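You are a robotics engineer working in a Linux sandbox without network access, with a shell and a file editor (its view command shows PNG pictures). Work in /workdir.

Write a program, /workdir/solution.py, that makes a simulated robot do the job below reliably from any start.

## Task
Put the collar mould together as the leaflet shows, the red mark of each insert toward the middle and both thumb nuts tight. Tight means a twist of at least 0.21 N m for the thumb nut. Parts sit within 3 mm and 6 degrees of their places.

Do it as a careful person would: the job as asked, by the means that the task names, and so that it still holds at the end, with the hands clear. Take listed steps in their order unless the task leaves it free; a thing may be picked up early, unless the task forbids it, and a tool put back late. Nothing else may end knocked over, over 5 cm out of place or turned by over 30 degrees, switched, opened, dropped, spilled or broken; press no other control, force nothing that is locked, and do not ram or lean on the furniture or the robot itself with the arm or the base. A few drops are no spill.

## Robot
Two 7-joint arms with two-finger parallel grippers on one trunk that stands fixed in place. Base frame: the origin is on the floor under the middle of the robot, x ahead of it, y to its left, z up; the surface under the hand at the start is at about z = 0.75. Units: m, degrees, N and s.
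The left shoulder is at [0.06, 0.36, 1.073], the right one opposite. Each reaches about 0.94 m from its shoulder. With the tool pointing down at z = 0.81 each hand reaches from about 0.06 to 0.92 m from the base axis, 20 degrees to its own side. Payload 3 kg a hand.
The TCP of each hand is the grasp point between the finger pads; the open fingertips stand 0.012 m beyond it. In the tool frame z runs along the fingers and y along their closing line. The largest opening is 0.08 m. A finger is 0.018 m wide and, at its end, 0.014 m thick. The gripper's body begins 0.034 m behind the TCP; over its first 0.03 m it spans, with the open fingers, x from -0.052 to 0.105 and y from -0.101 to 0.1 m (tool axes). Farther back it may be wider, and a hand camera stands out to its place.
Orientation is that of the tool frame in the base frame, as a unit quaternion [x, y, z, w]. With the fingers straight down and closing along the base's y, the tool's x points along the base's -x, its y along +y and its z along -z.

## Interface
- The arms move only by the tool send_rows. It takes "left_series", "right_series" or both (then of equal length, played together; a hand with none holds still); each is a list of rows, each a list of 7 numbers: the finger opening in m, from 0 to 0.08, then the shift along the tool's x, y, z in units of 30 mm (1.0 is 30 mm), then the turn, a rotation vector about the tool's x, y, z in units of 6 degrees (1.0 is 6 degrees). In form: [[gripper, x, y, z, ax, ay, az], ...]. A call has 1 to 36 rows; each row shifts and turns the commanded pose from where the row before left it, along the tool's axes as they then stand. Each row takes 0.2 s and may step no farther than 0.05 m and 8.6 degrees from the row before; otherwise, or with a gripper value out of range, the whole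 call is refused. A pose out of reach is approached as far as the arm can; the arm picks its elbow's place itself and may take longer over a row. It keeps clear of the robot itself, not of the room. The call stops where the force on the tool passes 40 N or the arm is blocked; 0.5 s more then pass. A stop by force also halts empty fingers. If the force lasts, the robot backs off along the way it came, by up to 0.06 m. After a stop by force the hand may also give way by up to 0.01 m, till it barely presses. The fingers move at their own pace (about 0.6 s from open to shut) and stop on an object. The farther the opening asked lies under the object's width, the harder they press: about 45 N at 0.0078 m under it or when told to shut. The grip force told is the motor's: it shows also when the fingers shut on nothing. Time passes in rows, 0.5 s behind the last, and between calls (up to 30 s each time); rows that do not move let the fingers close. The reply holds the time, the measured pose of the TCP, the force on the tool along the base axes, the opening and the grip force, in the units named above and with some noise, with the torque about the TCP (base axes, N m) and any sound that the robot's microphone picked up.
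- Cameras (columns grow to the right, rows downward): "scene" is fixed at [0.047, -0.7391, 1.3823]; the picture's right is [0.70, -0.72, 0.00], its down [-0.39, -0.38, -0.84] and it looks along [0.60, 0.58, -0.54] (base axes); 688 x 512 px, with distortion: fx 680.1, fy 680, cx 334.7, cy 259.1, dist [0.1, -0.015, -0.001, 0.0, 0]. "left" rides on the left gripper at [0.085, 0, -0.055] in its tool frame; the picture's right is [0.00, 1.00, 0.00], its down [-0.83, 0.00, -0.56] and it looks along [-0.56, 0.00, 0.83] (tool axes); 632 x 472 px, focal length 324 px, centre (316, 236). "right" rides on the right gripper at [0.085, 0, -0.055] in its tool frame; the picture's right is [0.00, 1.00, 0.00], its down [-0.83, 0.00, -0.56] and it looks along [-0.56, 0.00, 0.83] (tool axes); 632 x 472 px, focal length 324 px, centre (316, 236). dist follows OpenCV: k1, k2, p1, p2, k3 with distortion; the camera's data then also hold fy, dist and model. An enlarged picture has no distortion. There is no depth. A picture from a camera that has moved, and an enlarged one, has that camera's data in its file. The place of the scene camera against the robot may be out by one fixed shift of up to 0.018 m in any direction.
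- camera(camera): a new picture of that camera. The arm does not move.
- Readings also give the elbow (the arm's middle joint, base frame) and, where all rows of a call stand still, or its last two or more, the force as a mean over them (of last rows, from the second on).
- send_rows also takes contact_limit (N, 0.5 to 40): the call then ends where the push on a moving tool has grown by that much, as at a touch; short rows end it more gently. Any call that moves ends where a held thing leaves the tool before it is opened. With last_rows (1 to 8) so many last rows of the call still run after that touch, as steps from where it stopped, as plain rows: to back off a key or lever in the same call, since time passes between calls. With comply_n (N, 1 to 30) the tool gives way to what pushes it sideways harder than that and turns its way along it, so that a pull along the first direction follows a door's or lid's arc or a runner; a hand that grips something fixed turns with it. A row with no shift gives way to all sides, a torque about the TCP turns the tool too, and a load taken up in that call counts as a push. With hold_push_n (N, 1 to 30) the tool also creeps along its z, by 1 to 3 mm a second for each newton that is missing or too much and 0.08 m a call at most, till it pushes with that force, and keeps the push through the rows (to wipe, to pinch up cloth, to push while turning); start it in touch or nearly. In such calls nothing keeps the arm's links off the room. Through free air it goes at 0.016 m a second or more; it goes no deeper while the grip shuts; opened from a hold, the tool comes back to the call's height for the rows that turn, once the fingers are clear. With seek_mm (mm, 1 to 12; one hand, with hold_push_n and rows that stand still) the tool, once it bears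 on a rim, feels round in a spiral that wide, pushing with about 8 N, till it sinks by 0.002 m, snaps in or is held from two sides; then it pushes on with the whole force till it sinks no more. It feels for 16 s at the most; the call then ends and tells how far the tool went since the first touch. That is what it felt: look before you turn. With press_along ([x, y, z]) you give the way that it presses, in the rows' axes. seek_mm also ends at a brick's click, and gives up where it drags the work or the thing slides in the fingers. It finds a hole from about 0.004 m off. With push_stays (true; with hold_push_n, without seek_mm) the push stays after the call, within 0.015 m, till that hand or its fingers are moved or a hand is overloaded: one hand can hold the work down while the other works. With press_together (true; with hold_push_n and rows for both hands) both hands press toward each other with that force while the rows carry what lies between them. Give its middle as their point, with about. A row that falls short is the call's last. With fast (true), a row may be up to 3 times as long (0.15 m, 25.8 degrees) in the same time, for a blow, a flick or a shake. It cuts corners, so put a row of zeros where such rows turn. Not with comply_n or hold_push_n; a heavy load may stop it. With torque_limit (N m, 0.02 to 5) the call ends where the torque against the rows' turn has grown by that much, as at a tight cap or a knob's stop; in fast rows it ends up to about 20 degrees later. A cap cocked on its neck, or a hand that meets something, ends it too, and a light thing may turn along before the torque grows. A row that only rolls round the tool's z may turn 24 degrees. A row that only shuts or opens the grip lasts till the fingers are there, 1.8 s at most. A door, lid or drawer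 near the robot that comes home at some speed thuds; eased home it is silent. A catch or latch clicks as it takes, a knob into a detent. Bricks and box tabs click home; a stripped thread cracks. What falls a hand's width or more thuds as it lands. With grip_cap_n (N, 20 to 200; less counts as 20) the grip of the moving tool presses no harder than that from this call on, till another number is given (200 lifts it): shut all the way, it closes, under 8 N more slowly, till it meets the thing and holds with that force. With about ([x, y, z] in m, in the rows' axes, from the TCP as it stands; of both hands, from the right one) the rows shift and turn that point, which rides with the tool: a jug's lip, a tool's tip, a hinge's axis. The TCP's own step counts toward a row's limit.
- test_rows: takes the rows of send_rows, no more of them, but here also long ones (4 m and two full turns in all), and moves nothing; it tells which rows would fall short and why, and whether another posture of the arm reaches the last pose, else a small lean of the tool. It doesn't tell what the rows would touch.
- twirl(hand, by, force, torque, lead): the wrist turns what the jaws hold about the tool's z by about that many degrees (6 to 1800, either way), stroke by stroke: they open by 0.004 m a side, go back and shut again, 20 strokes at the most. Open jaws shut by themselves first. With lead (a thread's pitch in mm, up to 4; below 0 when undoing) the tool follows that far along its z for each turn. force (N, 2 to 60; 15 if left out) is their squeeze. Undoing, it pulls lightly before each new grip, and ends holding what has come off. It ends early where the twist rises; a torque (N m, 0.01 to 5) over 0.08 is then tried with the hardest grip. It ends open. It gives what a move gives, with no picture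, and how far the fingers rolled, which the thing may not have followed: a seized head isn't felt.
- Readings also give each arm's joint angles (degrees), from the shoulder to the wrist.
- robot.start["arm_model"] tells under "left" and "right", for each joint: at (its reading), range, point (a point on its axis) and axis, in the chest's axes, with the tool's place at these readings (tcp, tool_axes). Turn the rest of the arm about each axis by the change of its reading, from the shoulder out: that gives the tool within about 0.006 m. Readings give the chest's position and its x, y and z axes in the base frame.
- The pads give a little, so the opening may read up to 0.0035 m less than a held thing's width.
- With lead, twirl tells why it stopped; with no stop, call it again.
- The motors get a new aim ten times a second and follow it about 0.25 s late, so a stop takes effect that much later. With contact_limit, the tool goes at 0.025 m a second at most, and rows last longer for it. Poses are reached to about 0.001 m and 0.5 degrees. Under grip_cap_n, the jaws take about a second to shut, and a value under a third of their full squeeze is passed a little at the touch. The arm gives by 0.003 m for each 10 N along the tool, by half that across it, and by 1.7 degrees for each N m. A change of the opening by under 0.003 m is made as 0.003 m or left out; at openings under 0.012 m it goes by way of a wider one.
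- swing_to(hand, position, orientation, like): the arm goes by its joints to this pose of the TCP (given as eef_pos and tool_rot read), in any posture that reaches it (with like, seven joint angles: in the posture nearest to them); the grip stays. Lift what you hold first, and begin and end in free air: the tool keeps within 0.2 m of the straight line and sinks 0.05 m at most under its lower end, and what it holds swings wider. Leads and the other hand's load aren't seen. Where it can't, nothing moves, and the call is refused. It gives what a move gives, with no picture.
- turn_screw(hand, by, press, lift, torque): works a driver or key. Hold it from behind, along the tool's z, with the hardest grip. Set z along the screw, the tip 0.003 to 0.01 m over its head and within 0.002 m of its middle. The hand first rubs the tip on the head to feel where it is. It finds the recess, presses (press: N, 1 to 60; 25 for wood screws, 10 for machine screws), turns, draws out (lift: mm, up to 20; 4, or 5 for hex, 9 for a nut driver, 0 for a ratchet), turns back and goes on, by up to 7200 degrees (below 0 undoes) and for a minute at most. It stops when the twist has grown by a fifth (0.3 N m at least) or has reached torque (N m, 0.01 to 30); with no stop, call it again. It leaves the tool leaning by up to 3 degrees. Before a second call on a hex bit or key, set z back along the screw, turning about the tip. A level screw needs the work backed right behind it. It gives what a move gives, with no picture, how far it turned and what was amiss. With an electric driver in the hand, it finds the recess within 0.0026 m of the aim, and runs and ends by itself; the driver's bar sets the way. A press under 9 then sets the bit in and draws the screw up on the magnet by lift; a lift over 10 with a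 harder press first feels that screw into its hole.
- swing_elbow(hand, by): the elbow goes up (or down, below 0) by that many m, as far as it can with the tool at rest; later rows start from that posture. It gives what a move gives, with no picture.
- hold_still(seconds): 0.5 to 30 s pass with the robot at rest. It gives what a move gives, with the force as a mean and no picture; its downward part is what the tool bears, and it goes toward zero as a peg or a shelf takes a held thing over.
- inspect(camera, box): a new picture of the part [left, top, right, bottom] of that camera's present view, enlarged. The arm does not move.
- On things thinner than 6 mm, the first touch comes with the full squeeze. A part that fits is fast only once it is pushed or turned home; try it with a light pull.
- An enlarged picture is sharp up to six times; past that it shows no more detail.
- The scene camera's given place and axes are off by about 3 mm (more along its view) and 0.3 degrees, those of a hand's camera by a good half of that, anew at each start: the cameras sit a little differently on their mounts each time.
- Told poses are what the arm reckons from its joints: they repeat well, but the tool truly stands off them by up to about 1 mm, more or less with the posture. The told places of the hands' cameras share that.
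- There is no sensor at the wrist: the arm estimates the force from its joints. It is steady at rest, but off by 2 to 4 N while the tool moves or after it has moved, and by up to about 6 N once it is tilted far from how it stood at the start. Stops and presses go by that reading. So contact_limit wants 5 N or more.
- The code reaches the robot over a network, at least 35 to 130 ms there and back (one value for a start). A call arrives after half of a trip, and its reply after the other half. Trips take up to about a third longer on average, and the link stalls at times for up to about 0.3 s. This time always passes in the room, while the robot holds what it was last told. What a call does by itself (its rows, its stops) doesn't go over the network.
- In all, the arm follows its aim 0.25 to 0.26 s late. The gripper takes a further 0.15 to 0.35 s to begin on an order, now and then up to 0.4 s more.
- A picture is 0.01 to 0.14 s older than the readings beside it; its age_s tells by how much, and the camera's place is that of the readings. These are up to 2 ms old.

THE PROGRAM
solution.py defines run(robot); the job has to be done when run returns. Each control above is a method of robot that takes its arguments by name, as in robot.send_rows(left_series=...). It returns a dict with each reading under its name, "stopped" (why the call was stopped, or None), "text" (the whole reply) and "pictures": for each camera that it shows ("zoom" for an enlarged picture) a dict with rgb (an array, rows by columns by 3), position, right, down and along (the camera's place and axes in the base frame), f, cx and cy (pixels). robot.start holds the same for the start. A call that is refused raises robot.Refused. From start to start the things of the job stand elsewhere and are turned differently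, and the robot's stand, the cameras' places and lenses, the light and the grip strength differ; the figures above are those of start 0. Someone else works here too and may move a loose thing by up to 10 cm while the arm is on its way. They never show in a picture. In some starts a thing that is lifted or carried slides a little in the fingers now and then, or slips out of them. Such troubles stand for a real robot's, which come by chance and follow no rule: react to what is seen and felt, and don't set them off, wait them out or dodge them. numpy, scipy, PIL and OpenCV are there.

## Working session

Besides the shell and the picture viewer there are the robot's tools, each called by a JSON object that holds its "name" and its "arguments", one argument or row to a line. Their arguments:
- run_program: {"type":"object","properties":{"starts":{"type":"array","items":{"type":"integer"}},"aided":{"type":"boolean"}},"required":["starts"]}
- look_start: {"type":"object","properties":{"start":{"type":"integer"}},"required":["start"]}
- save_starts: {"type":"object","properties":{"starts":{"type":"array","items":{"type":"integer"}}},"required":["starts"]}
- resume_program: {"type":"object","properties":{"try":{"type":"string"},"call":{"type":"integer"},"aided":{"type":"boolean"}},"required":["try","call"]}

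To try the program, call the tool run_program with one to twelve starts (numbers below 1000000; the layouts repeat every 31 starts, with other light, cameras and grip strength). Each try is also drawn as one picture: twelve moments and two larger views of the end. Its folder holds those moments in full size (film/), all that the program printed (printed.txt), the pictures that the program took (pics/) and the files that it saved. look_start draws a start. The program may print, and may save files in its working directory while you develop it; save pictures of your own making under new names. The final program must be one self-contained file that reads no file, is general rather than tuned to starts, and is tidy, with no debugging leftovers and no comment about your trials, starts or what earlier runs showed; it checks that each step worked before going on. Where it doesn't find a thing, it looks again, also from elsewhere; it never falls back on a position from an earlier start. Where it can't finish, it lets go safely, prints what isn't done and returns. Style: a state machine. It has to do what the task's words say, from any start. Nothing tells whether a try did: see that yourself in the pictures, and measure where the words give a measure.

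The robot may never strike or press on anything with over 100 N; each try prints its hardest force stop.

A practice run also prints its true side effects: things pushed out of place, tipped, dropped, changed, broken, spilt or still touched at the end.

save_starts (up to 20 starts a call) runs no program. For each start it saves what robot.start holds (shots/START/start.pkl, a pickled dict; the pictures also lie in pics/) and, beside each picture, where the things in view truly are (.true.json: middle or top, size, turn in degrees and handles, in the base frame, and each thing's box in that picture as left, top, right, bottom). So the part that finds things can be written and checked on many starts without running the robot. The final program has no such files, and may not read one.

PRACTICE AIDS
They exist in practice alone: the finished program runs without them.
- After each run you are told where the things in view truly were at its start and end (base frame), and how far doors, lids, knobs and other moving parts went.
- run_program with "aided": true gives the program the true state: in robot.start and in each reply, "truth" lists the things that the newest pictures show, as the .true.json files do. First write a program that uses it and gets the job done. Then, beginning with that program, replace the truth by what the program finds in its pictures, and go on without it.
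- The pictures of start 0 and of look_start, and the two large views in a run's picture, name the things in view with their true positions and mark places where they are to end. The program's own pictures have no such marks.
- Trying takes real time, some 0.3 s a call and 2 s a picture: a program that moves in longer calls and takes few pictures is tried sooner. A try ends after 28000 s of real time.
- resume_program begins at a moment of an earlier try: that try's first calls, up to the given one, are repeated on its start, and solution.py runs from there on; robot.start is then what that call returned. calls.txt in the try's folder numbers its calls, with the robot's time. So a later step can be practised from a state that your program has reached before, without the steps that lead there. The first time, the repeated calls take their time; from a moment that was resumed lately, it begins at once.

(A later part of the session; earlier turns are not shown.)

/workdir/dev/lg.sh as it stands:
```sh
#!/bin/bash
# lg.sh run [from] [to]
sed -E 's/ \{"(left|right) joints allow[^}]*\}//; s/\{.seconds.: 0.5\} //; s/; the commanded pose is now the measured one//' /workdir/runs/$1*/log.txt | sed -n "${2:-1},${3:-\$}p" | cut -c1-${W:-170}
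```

{"name": "run_program", "arguments": {
  "starts": [7,8,1,10],
  "aided": true
}}

```text
start 7: the program ran to its end; ended at 1217 s after 566 calls; force stops 0; side effects: none; picture: runs/028_start7/film.png
truly, at the start (base frame, m): mould base middle [0.657, 0.048, 0.785], turned -80.0 degrees; cavity insert middle [0.754, 0.269, 0.763], turned -12.0 degrees; core pin middle [0.632, -0.146, 0.774], turned -88.0 degrees; guide pin middle [0.771, 0.096, 0.77], turned -17.0 degrees; cavity insert middle [0.663, 0.275, 0.763], turned 77.0 degrees; core pin middle [0.633, -0.185, 0.774], turned -88.0 degrees; guide pin middle [0.539, -0.239, 0.77], turned -99.0 degrees; cover plate middle [0.569, 0.308, 0.756], turned 91.0 degrees; sprue bush middle [0.539, -0.022, 0.761], turned 146.0 degrees; thumb nut middle [0.791, -0.208, 0.759], turned 165.0 degrees; thumb nut middle [0.717, -0.328, 0.759], turned -146.0 degrees; pin block middle [0.634, -0.23, 0.758], turned -88.0 degrees
truly, at the end (base frame, m): mould base middle [0.657, 0.048, 0.785], turned -80.0 degrees; cavity insert middle [0.664, 0.013, 0.779], turned 100.0 degrees; core pin middle [0.632, -0.146, 0.774], turned -88.0 degrees; guide pin middle [0.771, 0.096, 0.77], turned -17.0 degrees; cavity insert middle [0.652, 0.084, 0.788], turned 8.0 degrees; core pin middle [0.633, -0.185, 0.774], turned -88.0 degrees; guide pin middle [0.539, -0.239, 0.77], turned -99.0 degrees; cover plate middle [0.569, 0.308, 0.756], turned 91.0 degrees; sprue bush middle [0.539, -0.022, 0.761], turned 146.0 degrees; thumb nut middle [0.791, -0.208, 0.759], turned 165.0 degrees; thumb nut middle [0.717, -0.328, 0.759], turned -146.0 degrees; pin block middle [0.634, -0.23, 0.758], turned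 -88.0 degrees
carry: the left hand did not get through: stopped in row 6 (left hand): the held thing left the tool; the commanded pose is now the measured one
lower: the left hand did not get through: stopped in row 1 (left hand): the held thing left the tool; the commanded pose is now the measured one
aim: the cavity insert has slipped from the fingers
approach: the cavity insert is not where it was
approach: the cavity insert is not where it was
no cavity insert is found where a hand can take it
no cavity insert is found where a hand can take it
no cavity insert is found where a hand can take it
no cavity insert is found where a hand can take it
approach: the cavity insert is not where it was
approach: the cavity insert is not where it was
no cavity insert is found where a hand can take it
not done: placing a cavity insert, placing a core pin, placing a core pin, placing a guide pin, placing a guide pin, placing a cover plate, placing a sprue bush, placing a thumb nut, placing a thumb nut, tightening a thumb nut, tightening a thumb nut
t=1217

start 8: the program ran to its end; ended at 1149 s after 667 calls; force stops 0; side effects: none; picture: runs/028_start8/film.png
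truly, at the start (base frame, m): mould base middle [0.745, -0.02, 0.785], turned -163.0 degrees; cavity insert middle [0.752, 0.147, 0.763], turned 174.0 degrees; core pin middle [0.818, -0.245, 0.774], turned -84.0 degrees; guide pin middle [0.647, -0.31, 0.77], turned -71.0 degrees; cavity insert middle [0.821, 0.366, 0.763], turned -131.0 degrees; core pin middle [0.822, -0.284, 0.774], turned -84.0 degrees; guide pin middle [0.746, -0.321, 0.77], turned 62.0 degrees; cover plate middle [0.654, 0.236, 0.756], turned -94.0 degrees; sprue bush middle [0.807, -0.171, 0.761], turned 30.0 degrees; thumb nut middle [0.754, -0.174, 0.759], turned 23.0 degrees; thumb nut middle [0.68, -0.232, 0.759], turned -18.0 degrees; pin block middle [0.826, -0.329, 0.758], turned -84.0 degrees
truly, at the end (base frame, m): mould base middle [0.696, -0.045, 0.785], turned -110.0 degrees; core pin middle [0.708, -0.011, 0.786], turned -80.0 degrees; guide pin middle [0.671, -0.115, 0.786], turned -54.0 degrees; core pin middle [0.684, -0.078, 0.786], turned -80.0 degrees; guide pin middle [0.721, 0.025, 0.786], turned -16.0 degrees; cover plate middle [0.696, -0.045, 0.798], turned -110.0 degrees; sprue bush middle [0.697, -0.044, 0.804], turned 38.0 degrees; thumb nut middle [0.729, 0.047, 0.813], turned -67.0 degrees; thumb nut middle [0.663, -0.137, 0.813], turned -46.0 degrees
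carry: the left hand did not get through: stopped in row 2 (left hand): the held thing left the tool; the commanded pose is now the measured one
aim: the cavity insert has slipped from the fingers
the cavity insert is in its place
the cavity insert is in its place
the core pin is in its place
the core pin is in its place
the guide pin is in its place
carry: the right hand did not get through: stopped in row 4 (right hand): the held thing left the tool; the commanded pose is now the measured one
approach: the guide pin is not where it was
approach: the guide pin is not where it was
approach: the guide pin is not where it was
approach: the guide pin is not where it was
the guide pin is in its place
the cover plate is in its place
the sprue bush is in its place
the thumb nut is in its place
the thumb nut is tight
the thumb nut is in its place
tighten: the nut is not tight
the thumb nut is tight
the mould is together and both nuts are tight
t=1149

start 1: the program ran to its end; ended at 673 s after 434 calls; force stops 0; side effects: none; picture: runs/028_start1/film.png
truly, at the start (base frame, m): mould base middle [0.757, -0.129, 0.785], turned -24.0 degrees; cavity insert middle [0.893, 0.178, 0.763], turned 28.0 degrees; core pin middle [0.725, -0.272, 0.774], turned -88.0 degrees; guide pin middle [0.666, -0.25, 0.77], turned 82.0 degrees; cavity insert middle [0.914, 0.303, 0.763], turned 92.0 degrees; core pin middle [0.726, -0.311, 0.774], turned -88.0 degrees; guide pin middle [0.86, -0.286, 0.77], turned 148.0 degrees; cover plate middle [0.7, 0.228, 0.756], turned -111.0 degrees; sprue bush middle [0.812, -0.27, 0.761], turned 1.0 degrees; thumb nut middle [0.651, -0.325, 0.759], turned 162.0 degrees; thumb nut middle [0.856, -0.391, 0.759],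 turned 17.0 degrees; pin block middle [0.727, -0.356, 0.758], turned -88.0 degrees
truly, at the end (base frame, m): mould base middle [0.743, -0.028, 0.785], turned -52.0 degrees; cavity insert middle [0.765, -0.056, 0.779], turned 128.0 degrees; core pin middle [0.765, -0.056, 0.786], turned -82.0 degrees; guide pin middle [0.789, -0.086, 0.786], turned 91.0 degrees; cavity insert middle [0.721, 0.001, 0.779], turned -52.0 degrees; core pin middle [0.72, 0.001, 0.786], turned -83.0 degrees; guide pin middle [0.697, 0.031, 0.786], turned 112.0 degrees; cover plate middle [0.743, -0.028, 0.798], turned -52.0 degrees; sprue bush middle [0.742, -0.028, 0.804], turned 9.0 degrees; thumb nut middle [0.803, -0.105, 0.813], turned 148.0 degrees; thumb nut middle [0.683, 0.05, 0.813], turned 3.0 degrees
the cavity insert is in its place
the cavity insert is in its place
choose: the left hand did not get through: stopped in row 11 (left hand): the arm was blocked (forearm on something outside); the commanded pose is now the measured one
choose: the left hand did not get through: stopped in row 6 (left hand): the arm was blocked (forearm on something outside); the commanded pose is now the measured one
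the core pin is in its place
the core pin is in its place
the guide pin is in its place
the guide pin is in its place
the cover plate is in its place
choose: the left hand did not get through: stopped in row 11 (left hand): the arm was blocked (forearm on something outside); the commanded pose is now the measured one
survey: the left hand did not get through: stopped in row 1 (left hand): the arm was blocked (forearm on something outside); the commanded pose is now the measured one
the sprue bush is in its place
the thumb nut is in its place
the thumb nut is tight
the thumb nut is in its place
the thumb nut is tight
the mould is together and both nuts are tight
t=673

start 10: the program ran to its end; ended at 614 s after 393 calls; force stops 0; side effects: none; picture: runs/028_start10/film.png
truly, at the start (base frame, m): mould base middle [0.798, 0.057, 0.785], turned -84.0 degrees; cavity insert middle [0.832, 0.324, 0.763], turned -14.0 degrees; core pin middle [0.805, -0.135, 0.774], turned -85.0 degrees; guide pin middle [0.834, -0.092, 0.77], turned -63.0 degrees; cavity insert middle [0.95, 0.415, 0.763], turned 99.0 degrees; core pin middle [0.809, -0.174, 0.774], turned -85.0 degrees; guide pin middle [0.746, -0.353, 0.77], turned -150.0 degrees; cover plate middle [0.646, 0.269, 0.756], turned 88.0 degrees; sprue bush middle [0.637, -0.256, 0.761], turned -168.0 degrees; thumb nut middle [0.664, 0.057, 0.759], turned 128.0 degrees; thumb nut middle [0.655, -0.181, 0.759], turned 85.0 degrees
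truly, at the end (base frame, m): mould base middle [0.716, -0.024, 0.785], turned -114.0 degrees; core pin middle [0.731, 0.008, 0.786], turned -83.0 degrees; guide pin middle [0.746, 0.043, 0.786], turned -58.0 degrees; cavity insert middle [0.731, 0.009, 0.779], turned -114.0 degrees; cover plate middle [0.717, -0.025, 0.798], turned 66.0 degrees; sprue bush middle [0.717, -0.025, 0.804], turned -164.0 degrees; thumb nut middle [0.677, -0.114, 0.813], turned 113.0 degrees; thumb nut middle [0.756, 0.065, 0.813], turned 60.0 degrees
the cavity insert is in its place
the cavity insert is in its place
the core pin is in its place
the core pin is in its place
the guide pin is in its place
the guide pin is in its place
the cover plate is in its place
approach: the sprue bush is not where it was
the sprue bush is in its place
the thumb nut is in its place
the thumb nut is tight
the thumb nut is in its place
the thumb nut is tight
the mould is together and both nuts are tight
t=614
```

```bash
cd /workdir; W=210 dev/lg.sh 028_start7 1 175 | grep -v "fit v.*n[0-9]* .* share 0.[0-4]\|test"
```

```text
SURVEY t=0 call None
  #1 1.2 l send_3  (499.8 159.8 325.3 y0.2 t19.6) o80.0 g0 F[ 0  0 -1] T0.03 el[136 330 639]  
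  #2 2.2 l hold_0 (499.7 159.6 325.1 y0.2 t19.8) o80.0 g0 F[ 0  0 -1] T0.08 el[136 330 639]  
  #4 3.9 r send_3  (499.2 -159.7 324.8 y0.2 t20.0) o80.0 g0 F[ 0 -2  2] T-0.05 el[ 138 -329  639]  
  #5 4.9 r hold_0 (499.6 -160.1 324.8 y0.3 t20.0) o80.0 g0 F[0 0 2] T-0.04 el[ 138 -329  639]  
  #7 9.1 l send_4  (619.1 290.1 324.6 y-0.2 t8.3) o80.0 g0 F[-2  0  1] T0.08 el[181 346 626]  
  #8 10.1 l hold_0 (618.9 290.2 324.1 y-0.1 t8.1) o80.0 g0 F[-1  0  0] T0.04 el[181 346 626]  
  #10 12.6 r send_5  (618.6 -340.6 324.7 y-0.1 t8.1) o80.0 g0 F[-1  1  0] T0.02 el[ 178 -357  628]  
  #11 13.7 r hold_0 (618.2 -340.4 324.4 y-0.2 t8.0) o80.0 g0 F[-2  0  1] T0.01 el[ 177 -357  628]  
  things ['moul(658.7 48.7 0.0 y99.9 t0.0)', 'pin (633.7 -230.7 0.0 y91.5 t0.0)', 'leaf(812.4 61.7 0.0 y-91.9 t0.0)', 'cove(569.7 307.7 0.0 y91.0 t0.0)', 'cavi(664.1 275.9 0.0 y77.1 t0.0)', 'cavi(755.1 269.5 0.
  mounts [array([ 86.8,  -1.3, -56.4]), array([ 87.9,   3.4, -57.9])]
HUNT t=14 call 12
CHOOSE t=14 call 12
  #13 26.6 r send_4  (499.3 -259.8 429.9 y0.0 t0.3) o80.0 g0 F[ 0 -1  1] T0.05 el[  27 -354  648]  
  leg cavity insert left cost 0.1 grasp (664.1 275.9 28.0 y-102.9 t0.0) goal (665.0 13.0 16.0 y99.9 t0.0) seat
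APPROACH t=27 call 15
  #16 30.1 l send_14  (663.9 275.1 74.3 y-103.1 t0.2) o60.0 g0 F[-1  0  0] T0.05 el[297 359 547]  
  #17 31.1 l hold_0 (664.2 275.1 73.6 y-102.7 t0.2) o60.0 g0 F[-1  0  0] T0.11 el[298 359 547]  
    fit v[8, 9] n390 (663.0 274.3 -0.3 y77.2 t0.0) moved [ 0.3 -0.2 -0.3] share 0.92
    mark 77 plain 0.58
GRASP t=31 call 19
  #20 32.5 l send_3  (662.4 273.8 43.8 y-103.3 t0.3) o60.0 g0 F[0 2 0] T0.07 el[311 357 532]  
  #21 33.9 l send_4 {'contact_limit': 9} (663.2 274.6 27.4 y-102.7 t0.1) o60.0 g0 F[ 0  0 -1] T0.19 el[318 357 523]  
  #22 35.5 l send_1  (663.1 274.8 27.2 y-102.7 t0.1) o43.9 g32 F[ 0  0 -1] T0.21 el[318 357 523]  
CARRY t=36 call 22
  #23 36.9 l send_4  (662.8 274.5 108.3 y-102.7 t0.0) o43.9 g32 F[ 0  0 -3] T0.14 el[280 359 564]  
  #24 38.9 l send_6  (665.9 13.4 109.6 y-79.8 t0.1) o0.0 g25 F[0 0 0] T0.09 el[307 252 507] stopped in row 6 (left hand): the held thing left the tool 
PRINT carry: the left hand did not get through: stopped in row 6 (left hand): the held thing left the tool
RECOVER t=39 call 24
  #25 40.0 l send_1  (666.0 13.4 109.3 y-79.8 t0.1) o14.0 g0 F[0 0 0] T0.10 el[307 252 507]  
  #26 41.5 l send_4  (666.0 13.4 154.8 y-79.8 t0.1) o14.0 g0 F[-1  0  0] T0.03 el[295 258 526]  
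SURVEY t=42 call 26
  #27 44.0 l send_10  (500.3 260.2 429.3 y-0.1 t0.2) o14.0 g0 F[0 0 0] T-0.01 el[ 30 360 648]  
  #28 45.6 l send_5  (619.1 160.5 324.6 y0.2 t8.2) o80.0 g0 F[0 1 0] T0.09 el[203 319 614]  
  #29 46.7 l hold_0 (619.0 160.4 324.7 y0.2 t7.9) o80.0 g0 F[0 1 0] T0.07 el[202 319 614]  
  #31 49.0 r send_5  (618.2 -162.1 326.0 y-0.1 t8.1) o80.0 g0 F[-1  2  2] T-0.04 el[ 202 -323  615]  
  #32 50.1 r hold_0 (618.1 -162.1 325.8 y-0.1 t8.1) o80.0 g0 F[-2  2  2] T-0.03 el[ 202 -323  615]  
  #34 53.4 l send_3  (618.1 289.9 325.3 y-0.1 t8.0) o80.0 g0 F[-1  0  1] T0.04 el[180 347 627]  
  #35 54.4 l hold_0 (618.1 290.4 325.1 y-0.0 t8.0) o80.0 g0 F[0 0 0] T0.01 el[180 347 627]  
  #37 56.6 r send_4  (619.7 -338.0 324.7 y-0.0 t8.0) o80.0 g0 F[-1 -2  2] T0.11 el[ 179 -357  627]  
  #38 57.7 r hold_0 (619.7 -337.9 324.9 y-0.0 t8.0) o80.0 g0 F[-1 -2  2] T0.11 el[ 179 -357  627]  
  #40 69.1 l send_9  (648.9 39.2 325.2 y-0.0 t8.1) o80.0 g0 F[-1  1  0] T0.07 el[261 275 566]  
  #41 70.1 l hold_0 (648.9 39.9 325.9 y-0.0 t8.0) o80.0 g0 F[-1  1  0] T0.01 el[260 275 567]  
  #43 72.1 r send_3  (648.7 -430.6 325.3 y0.1 t8.0) o80.0 g0 F[0 1 2] T-0.01 el[ 207 -376  614]  
  #44 73.1 r hold_0 (648.7 -430.5 325.3 y0.1 t8.0) o80.0 g0 F[0 1 1] T0.00 el[ 207 -376  614]  
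  #46 85.8 l send_9  (558.8 309.3 324.5 y-0.1 t8.0) o80.0 g0 F[ 0 -1  0] T0.07 el[123 354 643]  
  #47 86.8 l hold_0 (558.8 309.7 324.4 y-0.0 t8.0) o80.0 g0 F[0 0 0] T0.05 el[123 353 643]  
  #49 90.0 r send_9  (558.6 -41.5 324.8 y0.1 t8.0) o80.0 g0 F[-2  0  2] T-0.01 el[ 190 -298  616]  
  #50 91.1 r hold_0 (558.6 -41.4 324.6 y0.1 t8.0) o80.0 g0 F[-2  0  2] T0.00 el[ 191 -298  616]  
  #52 105.9 l send_8  (619.0 200.0 325.4 y-60.2 t8.0) o80.0 g0 F[ 0  1 -1] T0.14 el[188 326 622]  
  #53 106.9 l hold_0 (618.9 200.3 325.2 y-59.9 t8.0) o80.0 g0 F[-1  0 -1] T0.14 el[187 326 622]  
  #55 109.9 r send_8  (618.7 -197.3 324.8 y60.0 t8.0) o80.0 g0 F[ 0 -1  1] T0.00 el[ 188 -329  622]  
  #56 111.0 r hold_0 (618.8 -197.6 324.7 y60.0 t8.0) o80.0 g0 F[ 0 -1  1] T0.00 el[ 188 -329  622]  
  things ['moul(658.7 48.0 0.0 y100.1 t0.0)', 'pin (634.1 -230.6 0.0 y91.6 t0.0)', 'leaf(811.3 65.4 0.0 y-91.8 t0.0)', 'cove(569.7 307.5 0.0 y91.0 t0.0)', 'cavi(754.8 269.3 0.0 y-11.3 t0.0)', 'thum(717.4 -327.9
  mounts [array([ 86.8,  -1.3, -56.4]), array([ 87.9,   3.4, -57.9])]
HUNT t=111 call 57
  #58 128.7 r send_9  (499.2 -260.5 430.0 y-0.1 t0.2) o80.0 g0 F[0 1 1] T0.02 el[  26 -344  647]  
  #59 131.3 l send_9  (654.9 12.2 113.1 y-0.3 t0.3) o60.0 g0 F[ 0  0 -2] T-0.05 el[291 236 518]  
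  #60 132.4 l hold_0 (654.8 12.2 113.3 y-0.3 t0.3) o60.0 g0 F[ 0  0 -2] T-0.04 el[291 236 518]  
    fit v[20] n522 (658.0 48.0 -0.4 y100.3 t0.0) moved [ 0.7 -0.  -0.4] share 0.78
HUNT t=132 call 62
  #63 133.7 l send_2  (638.1 84.6 132.7 y0.1 t0.2) o60.0 g0 F[ 0  0 -1] T0.05 el[267 270 559]  
  #64 134.8 l hold_0 (638.6 84.6 133.0 y0.1 t0.3) o60.0 g0 F[ 0  0 -1] T0.07 el[268 269 558]  
    fit v[22, 23] n390 (642.6 70.8 51.7 y98.3 t89.8) moved [-0.4  0.2 -0.1] share 0.72
    fit v[22, 23] n390 (642.3 70.7 51.5 y98.3 t89.8) moved [-0.4 -0.1 -0.2] share 0.71
HUNT t=135 call 66
CHOOSE t=135 call 66
  leg cavity insert left cost 2.5 grasp (754.5 269.3 28.0 y168.7 t10.0) goal (664.5 12.3 16.0 y100.3 t0.0) seat
APPROACH t=135 call 68
  #69 145.8 l send_25  (754.7 268.1 97.6 y168.4 t10.0) o60.0 g0 F[0 1 0] T-0.14 el[329 419 499]  
  #70 146.5 l send_1  (754.1 270.0 72.7 y169.2 t9.7) o60.0 g0 F[1 1 0] T-0.02 el[337 417 487]  
  #71 147.8 l swing0 {'by': 0.2} (754.7 270.0 72.8 y169.2 t9.7) o60.0 g0 F[0 0 0] T0.12 el[333 360 503]  
  #72 148.8 l hold_0 (754.6 270.0 72.8 y169.2 t9.7) o60.0 g0 F[0 0 0] T0.09 el[333 360 503]  
    fit v[24, 25] n390 (753.3 268.9 -0.2 y-12.4 t0.0) moved [-0.2  0.4 -0.2] share 0.93
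    mark -12 plain 0.93
GRASP t=149 call 74
  #75 150.2 l send_3  (753.2 269.1 42.9 y167.4 t10.1) o60.0 g0 F[ 0 -1  0] T0.17 el[342 360 487]  
  #76 151.6 l send_4 {'contact_limit': 9} (752.9 269.1 27.8 y167.4 t10.0) o60.0 g0 F[-1 -1  0] T0.11 el[348 362 478]  
  #77 153.4 l send_1  (752.7 269.2 27.7 y167.4 t10.0) o43.9 g32 F[ 0 -1  0] T0.12 el[348 362 478]  
CARRY t=153 call 77
  #78 154.8 l send_4  (752.0 268.8 113.8 y167.4 t9.9) o43.9 g32 F[ 0  0 -4] T-0.04 el[316 367 525]  
  #79 158.2 l send_14  (666.2 12.1 113.7 y-79.7 t10.0) o43.9 g32 F[ 0  0 -4] T0.05 el[285 194 492]  
  #80 159.1 l send_2  (664.6 11.0 82.3 y-79.8 t9.9) o43.9 g32 F[ 0  0 -2] T0.10 el[293 191 478]  
AIM t=159 call 80
  #81 160.1 l hold_0 (664.2 11.0 82.0 y-79.8 t9.9) o43.9 g32 F[ 0  0 -3] T0.15 el[292 191 478]  
    fit v[26, 27] n390 (663.9 11.1 53.9 y100.2 t0.6) moved [-0.1 -0.2 -0.1] share 0.93
    fit v[26] n522 (657.4 47.6 -0.1 y100.1 t0.0) moved [ 0.1 -0.4 -0.1] share 0.84
  hold [-4.7 -0.1 27.7] axis [10.1  0.2] target (663.8 11.9 15.9 y100.1 t0.0) tool (663.8 11.6 44.0 y-79.9 t10.1)
LOWER t=160 call 83
  #84 161.1 l send_1  (664.6 11.8 69.6 y-79.7 t10.0) o44.9 g0 F[0 1 0] T0.06 el[294 188 473]  
  #85 161.7 l send_1  (663.3 11.6 62.4 y-79.7 t10.1) o33.8 g0 F[ 0  1 -1] T0.22 el[295 187 470] stopped in row 1 (left hand): the held thing left the tool 
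PRINT lower: the left hand did not get through: stopped in row 1 (left hand): the held thing left the tool
RECOVER t=162 call 85
CARRY t=162 call 85
  #86 163.0 l send_3  (663.3 11.8 113.1 y-79.7 t10.1) o0.0 g24 F[ 0 -1 -2] T0.10 el[284 196 495]  
  #87 166.4 l send_14  (752.9 268.2 114.9 y167.3 t10.3) o0.0 g25 F[ 1 -1 -1] T0.00 el[317 367 525]  
  #88 167.3 l send_2  (753.1 269.3 81.1 y168.1 t10.1) o0.0 g25 F[0 0 0] T-0.05 el[329 366 508]  
AIM t=167 call 88
  #89 168.3 l hold_0 (753.1 269.3 81.2 y168.0 t10.1) o0.0 g25 F[0 0 0] T-0.04 el[329 366 508]  
PRINT aim: the cavity insert has slipped from the fingers
RECOVER t=168 call 91
  #92 169.6 l send_1  (753.1 269.3 81.2 y168.0 t10.1) o14.0 g0 F[0 0 0] T-0.04 el[329 366 508]  
  #93 170.9 l send_4  (753.0 269.5 125.8 y168.1 t10.1) o14.0 g0 F[ 0 -1 -1] T0.03 el[313 368 530]  
SURVEY t=171 call 93
  #94 176.6 l send_25  (500.9 260.7 431.0 y-0.1 t0.4) o14.0 g0 F[0 0 0] T0.00 el[ 31 356 648]  
  #95 178.3 l send_5  (616.6 159.2 325.2 y-0.2 t8.1) o79.8 g0 F[0 0 0] T0.12 el[202 321 615]  
  #96 179.3 l hold_0 (617.0 159.1 325.4 y-0.2 t8.0) o79.8 g0 F[ 0  0 -1] T0.14 el[201 321 615]  
  #98 181.7 r send_5  (618.8 -161.1 325.4 y0.2 t8.0) o80.0 g0 F[-1 -1  3] T0.00 el[ 204 -327  614]  
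  #99 182.8 r hold_0 (619.0 -161.9 325.1 y0.2 t8.0) o80.0 g0 F[-1  0  1] T0.00 el[ 204 -327  614]  
  #101 186.6 l send_3  (619.0 289.0 324.9 y0.1 t8.1) o79.8 g0 F[ 0 -1 -1] T0.10 el[181 348 626]  
  #102 187.6 l hold_0 (618.9 289.0 324.8 y0.1 t8.1) o79.8 g0 F[ 0 -1 -1] T0.09 el[181 348 626]  
  #104 189.8 r send_4  (617.2 -337.8 325.0 y-0.1 t8.1) o80.0 g0 F[-1  0  1] T-0.06 el[ 176 -360  628]  
  #105 190.9 r hold_0 (617.1 -337.5 325.1 y-0.1 t8.0) o80.0 g0 F[0 0 1] T-0.05 el[ 176 -360  628]  
  #107 202.5 l send_9  (647.2 40.7 325.2 y0.1 t8.1) o79.8 g0 F[1 0 0] T0.11 el[260 278 568]  
  #108 203.5 l hold_0 (647.1 40.7 325.1 y0.1 t8.1) o79.8 g0 F[1 0 0] T0.11 el[260 278 568]  
  #110 204.9 r send_3  (648.6 -430.8 325.2 y-0.1 t8.1) o80.0 g0 F[0 1 2] T-0.02 el[ 207 -381  614]  
  #111 206.0 r hold_0 (648.3 -429.9 325.6 y-0.1 t8.0) o80.0 g0 F[0 1 2] T-0.02 el[ 207 -381  614]  
  #113 219.4 l send_9  (560.6 309.4 324.1 y-0.0 t8.0) o79.8 g0 F[-1  0 -2] T0.09 el[125 353 643]  
  #114 220.5 l hold_0 (560.6 309.5 324.2 y-0.0 t8.0) o79.8 g0 F[ 0  0 -2] T0.09 el[125 353 643]  
  #116 223.7 r send_9  (559.7 -42.4 324.3 y-0.2 t8.0) o80.0 g0 F[-2  1  1] T0.11 el[ 193 -301  615]  
  #117 224.7 r hold_0 (559.6 -42.3 324.1 y-0.1 t8.0) o80.0 g0 F[-2  1  1] T0.11 el[ 193 -301  615]  
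  #119 239.5 l send_8  (618.2 201.5 325.8 y-60.3 t7.7) o79.8 g0 F[-1  0 -1] T0.13 el[185 328 623]  
  #120 240.6 l hold_0 (618.2 201.4 325.7 y-60.3 t7.7) o79.8 g0 F[-1  0 -1] T0.13 el[185 328 623]  
  #122 243.6 r send_8  (618.2 -198.9 324.7 y59.9 t8.1) o80.0 g0 F[-1 -1  2] T-0.03 el[ 189 -332  622]  
  #123 244.6 r hold_0 (618.2 -198.9 324.8 y59.9 t8.1) o80.0 g0 F[-2 -1  2] T-0.03 el[ 189 -332  622]  
  things ['moul(658.7 48.1 0.0 y100.1 t0.0)', 'pin (634.0 -230.3 0.0 y91.6 t0.0)', 'leaf(811.2 65.1 0.0 y-91.9 t0.0)', 'cove(569.8 307.4 0.0 y91.0 t0.0)', 'thum(717.2 -327.8 0.0 y-0.0 t0.0)', 'thum(791.3 -208.3
  mounts [array([ 86.8,  -1.3, -56.4]), array([ 87.9,   3.4, -57.9])]
HUNT t=245 call 124
  #125 261.8 r send_9  (499.5 -261.1 429.4 y-0.0 t0.6) o80.0 g0 F[ 0 -1  1] T-0.01 el[  22 -332  646]  
  #126 264.2 l send_9  (649.5 14.3 132.2 y0.1 t0.4) o59.8 g0 F[1 0 0] T0.13 el[285 243 529]  
  #127 265.2 l hold_0 (649.4 14.6 132.1 y-0.0 t0.3) o59.8 g0 F[1 0 0] T0.18 el[285 244 530]  
    fit v[40, 41] n390 (651.4 12.1 55.3 y40.7 t3.9) moved [-0.2 -0.1 -0.1] share 0.50
HUNT t=265 call 129
  #130 268.1 l send_2  (640.1 83.2 133.7 y-0.1 t0.2) o59.8 g0 F[ 0 -1  0] T0.14 el[270 273 558]  
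  #131 269.1 l hold_0 (640.5 84.4 133.2 y-0.1 t0.1) o59.8 g0 F[0 0 0] T0.19 el[270 273 557]  
    fit v[42, 43] n390 (642.2 70.9 51.4 y98.3 t89.6) moved [-1.2  0.3 -0.4] share 0.73
    fit v[42, 43] n390 (642.1 70.9 51.1 y98.4 t89.6) moved [-0.1 -0.  -0.3] share 0.72
HUNT t=269 call 133
CHOOSE t=269 call 133
  leg cavity insert left cost 5.1 grasp (639.6 88.3 51.8 y-81.9 t20.0) goal (569.5 -85.2 10.7 y56.6 t30.0) table
APPROACH t=269 call 135
  #136 279.2 l send_13  (639.4 88.0 118.0 y-82.0 t20.2) o66.0 g0 F[1 0 1] T-0.09 el[297 358 548]  
  #137 280.2 l swing0 {'by': 0.2} (639.5 87.7 117.0 y-81.8 t20.3) o66.0 g0 F[1 0 1] T-0.05 el[291 340 553]  
  #138 281.3 l hold_0 (639.7 88.0 116.9 y-81.8 t20.3) o66.0 g0 F[1 0 1] T-0.03 el[291 340 553]  
PRINT approach: the cavity insert is not where it was
RECOVER t=281 call 140
SURVEY t=281 call 140
  #141 286.4 l send_13  (498.6 259.4 430.3 y0.0 t0.3) o66.0 g0 F[ 0  0 -1] T0.18 el[ 23 329 646]  
```

View /workdir/runs/028_start7/film.png

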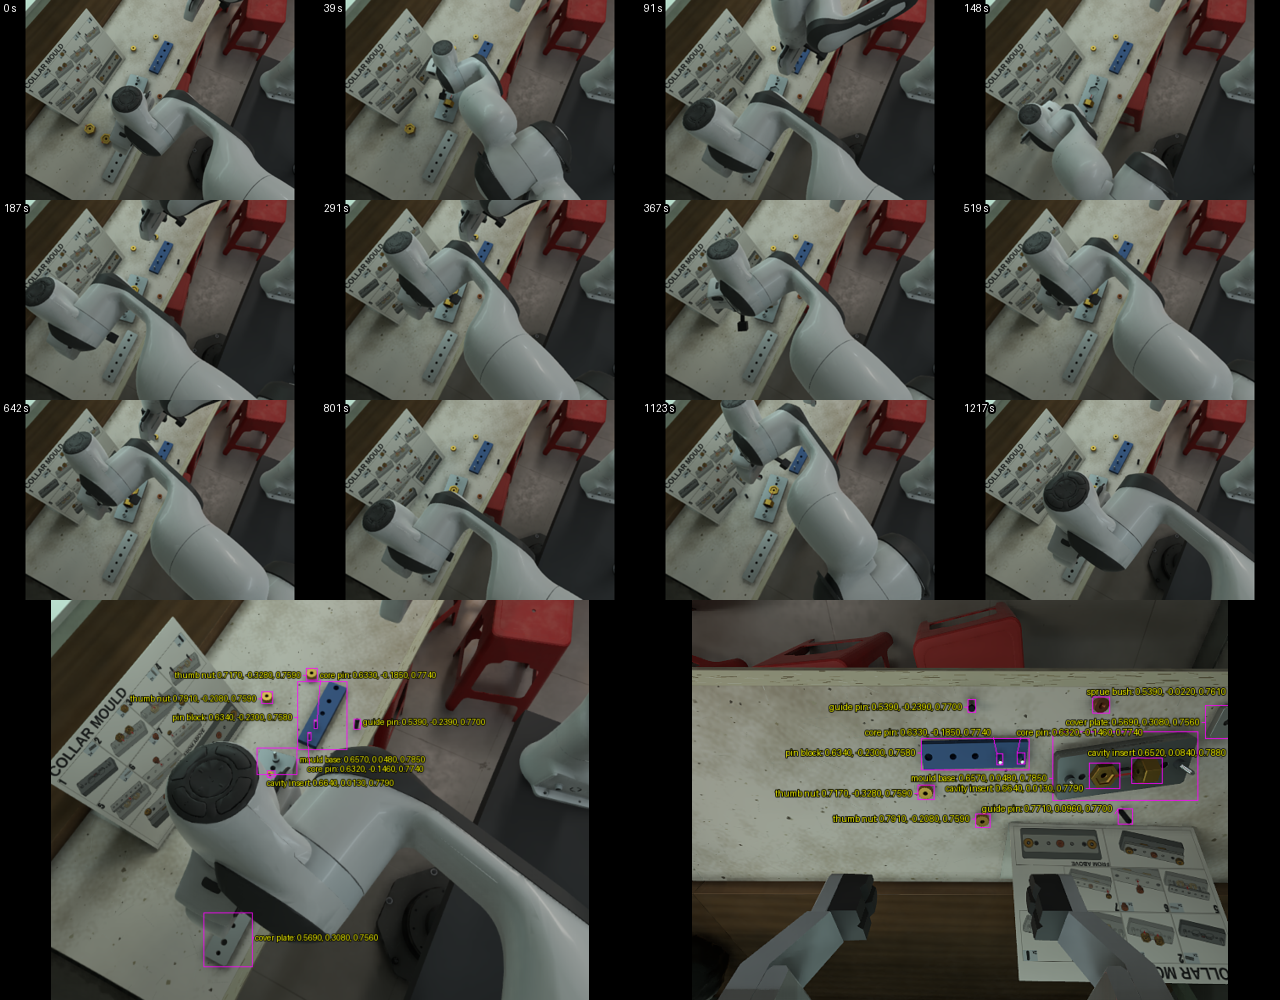

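```bash
cd /workdir && grep -h -B4 "left the tool" runs/0{1,2}*/log.txt | grep -v "fit\|PRINT" | cut -c1-130 | tail -60; echo; grep -n -B7 -A1 "forearm" runs/028_start1/log.txt | grep -v PRINT | cut -c1-150
```

```text
  #443 590.2 l send_1  (635.0 144.4 100.5 y-64.6 t0.1) o0.0 F[0 0 0] T0.10 el[270 278 560] stopped in row 1 (left hand): the held 
--
  #465 623.2 l send_3  (633.6 144.8 96.4 y-65.3 t0.2) o42.8 F[2 0 1] T0.28 el[269 274 558]  {'stops so far': '4, the hardest at 40
  #466 624.6 l send_4 {'contact_limit': 9} (634.0 144.0 79.2 y-65.3 t0.4) o42.8 F[1 0 0] T0.22 el[277 272 551]  {'stops so far': '
  #467 625.7 l send_1  (634.0 144.0 79.2 y-65.3 t0.4) o29.9 F[1 0 0] T0.21 el[277 272 551]  {'stops so far': '4, the hardest at 40
CARRY t=626 call 467
  #468 626.8 l send_1  (633.4 143.8 100.5 y-65.2 t0.5) o0.0 F[1 0 0] T0.00 el[268 276 561] stopped in row 1 (left hand): the held 
--
  #263 341.7 r send_3  (807.5 -172.8 40.2 y60.3 t0.1) o36.0 F[ 0 -1  2] T0.07 el[ 373 -299  392]  
  #264 342.9 r send_3 {'contact_limit': 9} (807.7 -172.7 25.3 y59.7 t0.2) o36.0 F[ 0 -2  1] T-0.04 el[ 375 -298  384]  
  #265 344.0 r send_1  (807.8 -172.6 25.5 y59.7 t0.3) o23.2 F[ 0 -1  1] T-0.06 el[ 375 -298  384]  
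CARRY t=344 call 265
  #266 345.5 r send_3  (807.8 -172.7 91.9 y59.7 t0.3) o0.0 F[-2 -1  0] T-0.07 el[ 365 -301  423] stopped in row 3 (right hand): th
--
  #98 121.2 l send_3  (804.4 300.0 42.8 y-32.0 t0.2) o60.0 g0 F[1 1 2] T-0.12 el[369 346 428]  
  #99 122.5 l send_4 {'contact_limit': 9} (805.0 299.4 28.3 y-32.4 t0.2) o60.0 g0 F[-1  1  1] T-0.03 el[372 345 418]  
  #100 124.2 l send_1  (804.5 299.4 28.6 y-32.3 t0.2) o44.1 g24 F[-1  0  1] T-0.02 el[372 345 419]  
  #101 125.4 l send_3  (804.6 299.2 85.2 y-32.3 t0.2) o44.1 g24 F[ 0  0 -3] T-0.17 el[360 346 451]  
  #102 127.4 l send_5  (805.3 299.2 86.4 y-32.3 t17.6) o0.0 g16 F[1 0 2] T-0.08 el[384 321 323] stopped in row 3 (left hand): the 
--
GRASP t=39 call 27
  #28 40.9 r send_3  (537.5 -379.1 35.1 y45.0 t0.2) o42.5 g0 F[3 0 1] T0.15 el[ 255 -386  583]  
  #29 42.3 r send_4 {'contact_limit': 9} (537.5 -379.6 19.1 y45.0 t0.4) o42.5 g0 F[3 0 3] T0.08 el[ 267 -389  574]  
  #30 44.0 r send_1  (537.4 -379.7 18.9 y44.9 t0.4) o29.8 g45 F[ 3 -1  3] T0.08 el[ 267 -389  574]  
  #31 45.2 r send_3  (536.4 -380.4 76.9 y44.9 t0.1) o0.0 g32 F[1 0 0] T-0.07 el[ 223 -383  605] stopped in row 3 (right hand): the
--
GRASP t=94 call 76
  #77 95.9 r send_3  (686.1 -272.9 59.4 y59.9 t0.2) o21.4 g0 F[0 0 1] T0.01 el[ 314 -356  528]  
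  #78 97.3 r send_4 {'contact_limit': 9} (685.4 -272.2 43.8 y59.9 t0.3) o21.4 g0 F[ 0 -1  1] T0.06 el[ 321 -357  519]  
  #79 98.5 r send_1  (685.4 -272.2 44.0 y59.9 t0.3) o7.7 g44 F[ 0 -1  2] T0.06 el[ 321 -357  519]  
  #80 99.9 r send_3  (684.9 -272.2 101.8 y59.9 t0.3) o0.0 g32 F[ 2 -2  0] T0.11 el[ 296 -358  549] stopped in row 3 (right hand): 
--
GRASP t=132 call 93
  #94 133.7 r send_3  (725.2 -58.7 59.6 y73.4 t0.2) o20.7 g0 F[-1 -2  1] T-0.09 el[ 338 -253  455]  {'stops so far': '1, the harde
  #95 135.1 r send_4 {'contact_limit': 9} (725.4 -60.0 44.7 y72.9 t0.5) o20.7 g0 F[ 0 -1  4] T0.05 el[ 341 -250  447]  {'stops so 
  #96 136.2 r send_1  (725.2 -59.1 44.7 y72.9 t0.5) o8.1 g22 F[ 0 -1  3] T0.00 el[ 341 -250  447]  {'stops so far': '1, the hardes
  #97 137.4 r send_3  (724.8 -60.1 101.4 y72.9 t0.4) o0.0 g17 F[-1  0  2] T-0.10 el[ 328 -256  478] stopped in row 3 (right hand):
--
  #21 33.9 l send_4 {'contact_limit': 9} (663.2 274.6 27.4 y-102.7 t0.1) o60.0 g0 F[ 0  0 -1] T0.19 el[318 357 523]  
  #22 35.5 l send_1  (663.1 274.8 27.2 y-102.7 t0.1) o43.9 g32 F[ 0  0 -1] T0.21 el[318 357 523]  
CARRY t=36 call 22
  #23 36.9 l send_4  (662.8 274.5 108.3 y-102.7 t0.0) o43.9 g32 F[ 0  0 -3] T0.14 el[280 359 564]  
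  #24 38.9 l send_6  (665.9 13.4 109.6 y-79.8 t0.1) o0.0 g25 F[0 0 0] T0.09 el[307 252 507] stopped in row 6 (left hand): the held
--
  hold [-4.7 -0.1 27.7] axis [10.1  0.2] target (663.8 11.9 15.9 y100.1 t0.0) tool (663.8 11.6 44.0 y-79.9 t10.1)
LOWER t=160 call 83
  #84 161.1 l send_1  (664.6 11.8 69.6 y-79.7 t10.0) o44.9 g0 F[0 1 0] T0.06 el[294 188 473]  
  #85 161.7 l send_1  (663.3 11.6 62.4 y-79.7 t10.1) o33.8 g0 F[ 0  1 -1] T0.22 el[295 187 470] stopped in row 1 (left hand): the 
--
  #97 153.9 l send_1  (741.2 251.2 26.7 y-44.8 t0.1) o44.0 g24 F[ 1  0 -1] T0.04 el[347 314 473]  
CARRY t=154 call 97
  #98 155.3 l send_4  (740.4 251.5 108.5 y-44.8 t0.2) o44.0 g24 F[ 0  0 -4] T-0.15 el[320 319 516]  
  #99 157.4 l send_8  (683.9 -80.5 108.5 y-110.1 t0.2) o44.0 g24 F[ 0  1 -3] T-0.13 el[326 209 439]  
  #100 158.7 l send_2  (684.3 -80.7 81.7 y-110.5 t0.1) o32.8 g0 F[0 1 1] T0.15 el[330 207 425] stopped in row 2 (left hand): the h
--
  #279 421.7 r send_3  (745.5 -321.9 55.9 y60.0 t0.4) o24.0 g0 F[-3 -1  1] T-0.05 el[ 340 -372  490]  
  #280 423.0 r send_4 {'contact_limit': 9} (745.6 -322.4 36.3 y60.0 t0.2) o24.0 g0 F[-1 -1  1] T0.05 el[ 347 -370  479]  
  #281 424.2 r send_1  (745.6 -322.4 36.3 y60.0 t0.2) o11.2 g24 F[ 0 -1  2] T0.05 el[ 347 -370  479]  
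CARRY t=424 call 281
  #282 425.3 r send_4  (745.5 -322.1 104.8 y60.0 t0.2) o0.0 g17 F[-2  0  0] T-0.12 el[ 324 -371  515] stopped in row 4 (right hand

167-  #122 180.1 l hold_0 {'seconds': 0.5} (720.1 0.8 88.4 y-52.5 t0.0) o59.8 g0 F[ 1 -2  1] T-0.08 el[305 179 442]  
168-    fit v[31] n912 (743.5 -27.5 0.3 y127.8 t0.0) moved [0.3 0.5 0.3] share 0.87
169-    fit v[31, 32] n390 (721.4 0.8 15.9 y-51.9 t0.1) moved [ 0.1 -0.4 -0.4] share 0.93
170-    fit v[31, 32] n390 (721.4 0.8 15.9 y-51.9 t0.1) moved [ 0.1 -0.4 -0.4] share 0.93
171-    mark -52 plain 0.36
173-CHOOSE t=180 call 124
174:  #125 183.7 l send_11  (504.4 257.7 425.4 y-0.8 t0.6) o59.8 g0 F[ 2 -4  2] T-0.08 el[ 56 435 641] stopped in row 11 (left hand): the arm was bloc
176-RECOVER t=184 call 125
177-SURVEY t=184 call 125
178:  #126 186.2 l send_6  (703.1 161.4 327.4 y0.2 t7.9) o80.0 g0 F[ 2 -4  3] T-0.07 el[259 247 556]  {'the left forearm leant on something, up to 7 N
179-  #127 187.3 l hold_0 {'seconds': 0.5} (703.1 161.4 327.5 y0.2 t7.9) o80.0 g0 F[ 2 -4  3] T-0.08 el[259 247 556]  {'stops so far': 1}
--
183-  #133 195.4 l hold_0 {'seconds': 0.5} (702.6 289.4 323.9 y0.0 t7.9) o80.0 g0 F[-2 -2  2] T-0.10 el[253 283 575]  {'stops so far': 1}
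184-  #135 197.1 r send_5  (702.3 -340.1 325.3 y0.3 t7.9) o80.0 g0 F[0 0 0] T-0.01 el[ 254 -357  586]  {'stops so far': 1}
185-  #136 198.1 r hold_0 {'seconds': 0.5} (701.7 -339.6 325.5 y0.4 t7.9) o80.0 g0 F[ 0 -1  0] T0.03 el[ 253 -357  586]  {'stops so far': 1}
186-  things ['moul(741.3 -29.4 0.0 y128.4 t0.0)', 'pin (725.5 -356.7 0.0 y92.0 t0.0)', 'leaf(909.9 -80.6 0.0 y-89.7 t0.0)', 'cove(701.1 226.8 0.0 y68
187-  mounts [array([ 85. ,  -0.3, -57.6]), array([ 85.4,   0.9, -54.3])]
188-HUNT t=198 call 137
189-CHOOSE t=198 call 137
190:  #138 210.2 l send_6  (501.1 259.4 429.7 y-0.1 t0.8) o80.0 g0 F[ 1 -1  2] T0.01 el[ 51 435 641] stopped in row 6 (left hand): the arm was blocked
192-RECOVER t=210 call 138
193-SURVEY t=210 call 138
194:  #139 212.0 l send_6  (701.9 160.0 324.8 y0.0 t8.1) o80.0 g0 F[ 0 -2  2] T-0.13 el[260 248 556]  {'the left forearm leant on something, up to 7 N
195-  #140 213.1 l hold_0 {'seconds': 0.5} (701.8 160.2 324.7 y0.0 t8.0) o80.0 g0 F[-2 -2  2] T-0.06 el[259 249 557]  {'stops so far': 2}
--
380-CHECK t=349 call 268
381-  #269 350.0 l hold_0 {'seconds': 0.5} (743.3 -29.3 116.9 y-51.7 t9.4) o74.6 g0 F[ 2 -1  1] T-0.09 el[301 174 441]  {'stops so far': 2}
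382-    fit v[70] n1686 (743.6 -27.9 0.1 y127.8 t0.0) moved [0.4 0.  0.1] share 0.72
383-    fit v[70, 71] n356 (743.7 -28.9 41.3 y128.0 t0.7) moved [ 0.1 -1.1 -0.8] share 0.98
384-    fit v[70, 71] n356 (743.7 -28.9 41.3 y128.0 t0.7) moved [ 0.1 -1.1 -0.8] share 0.98
386-CHOOSE t=350 call 271
387:  #272 354.2 l send_11  (512.2 241.0 409.4 y-3.3 t1.3) o74.6 g0 F[ 0 -2  2] T-0.15 el[ 65 425 643] stopped in row 11 (left hand): the arm was bloc
389-RECOVER t=354 call 272
390-SURVEY t=354 call 272
391:  #273 355.3 l send_1  (501.9 256.4 427.1 y-0.5 t0.7) o74.6 g0 F[ 2 -2  2] T-0.03 el[ 53 435 641] stopped in row 1 (left hand): the arm was blocke
393-RECOVER t=355 call 273
394-SURVEY t=355 call 273
395:  #274 357.1 l send_6  (704.3 160.4 324.4 y0.1 t8.0) o79.7 g0 F[ 0 -1  1] T-0.09 el[262 247 553]  {'the left forearm leant on something, up to 6 N
396-  #275 358.1 l hold_0 {'seconds': 0.5} (704.3 160.2 324.2 y0.1 t7.9) o79.7 g0 F[ 0 -2  2] T-0.06 el[261 247 554]  {'hardest press of base, trunk o
```

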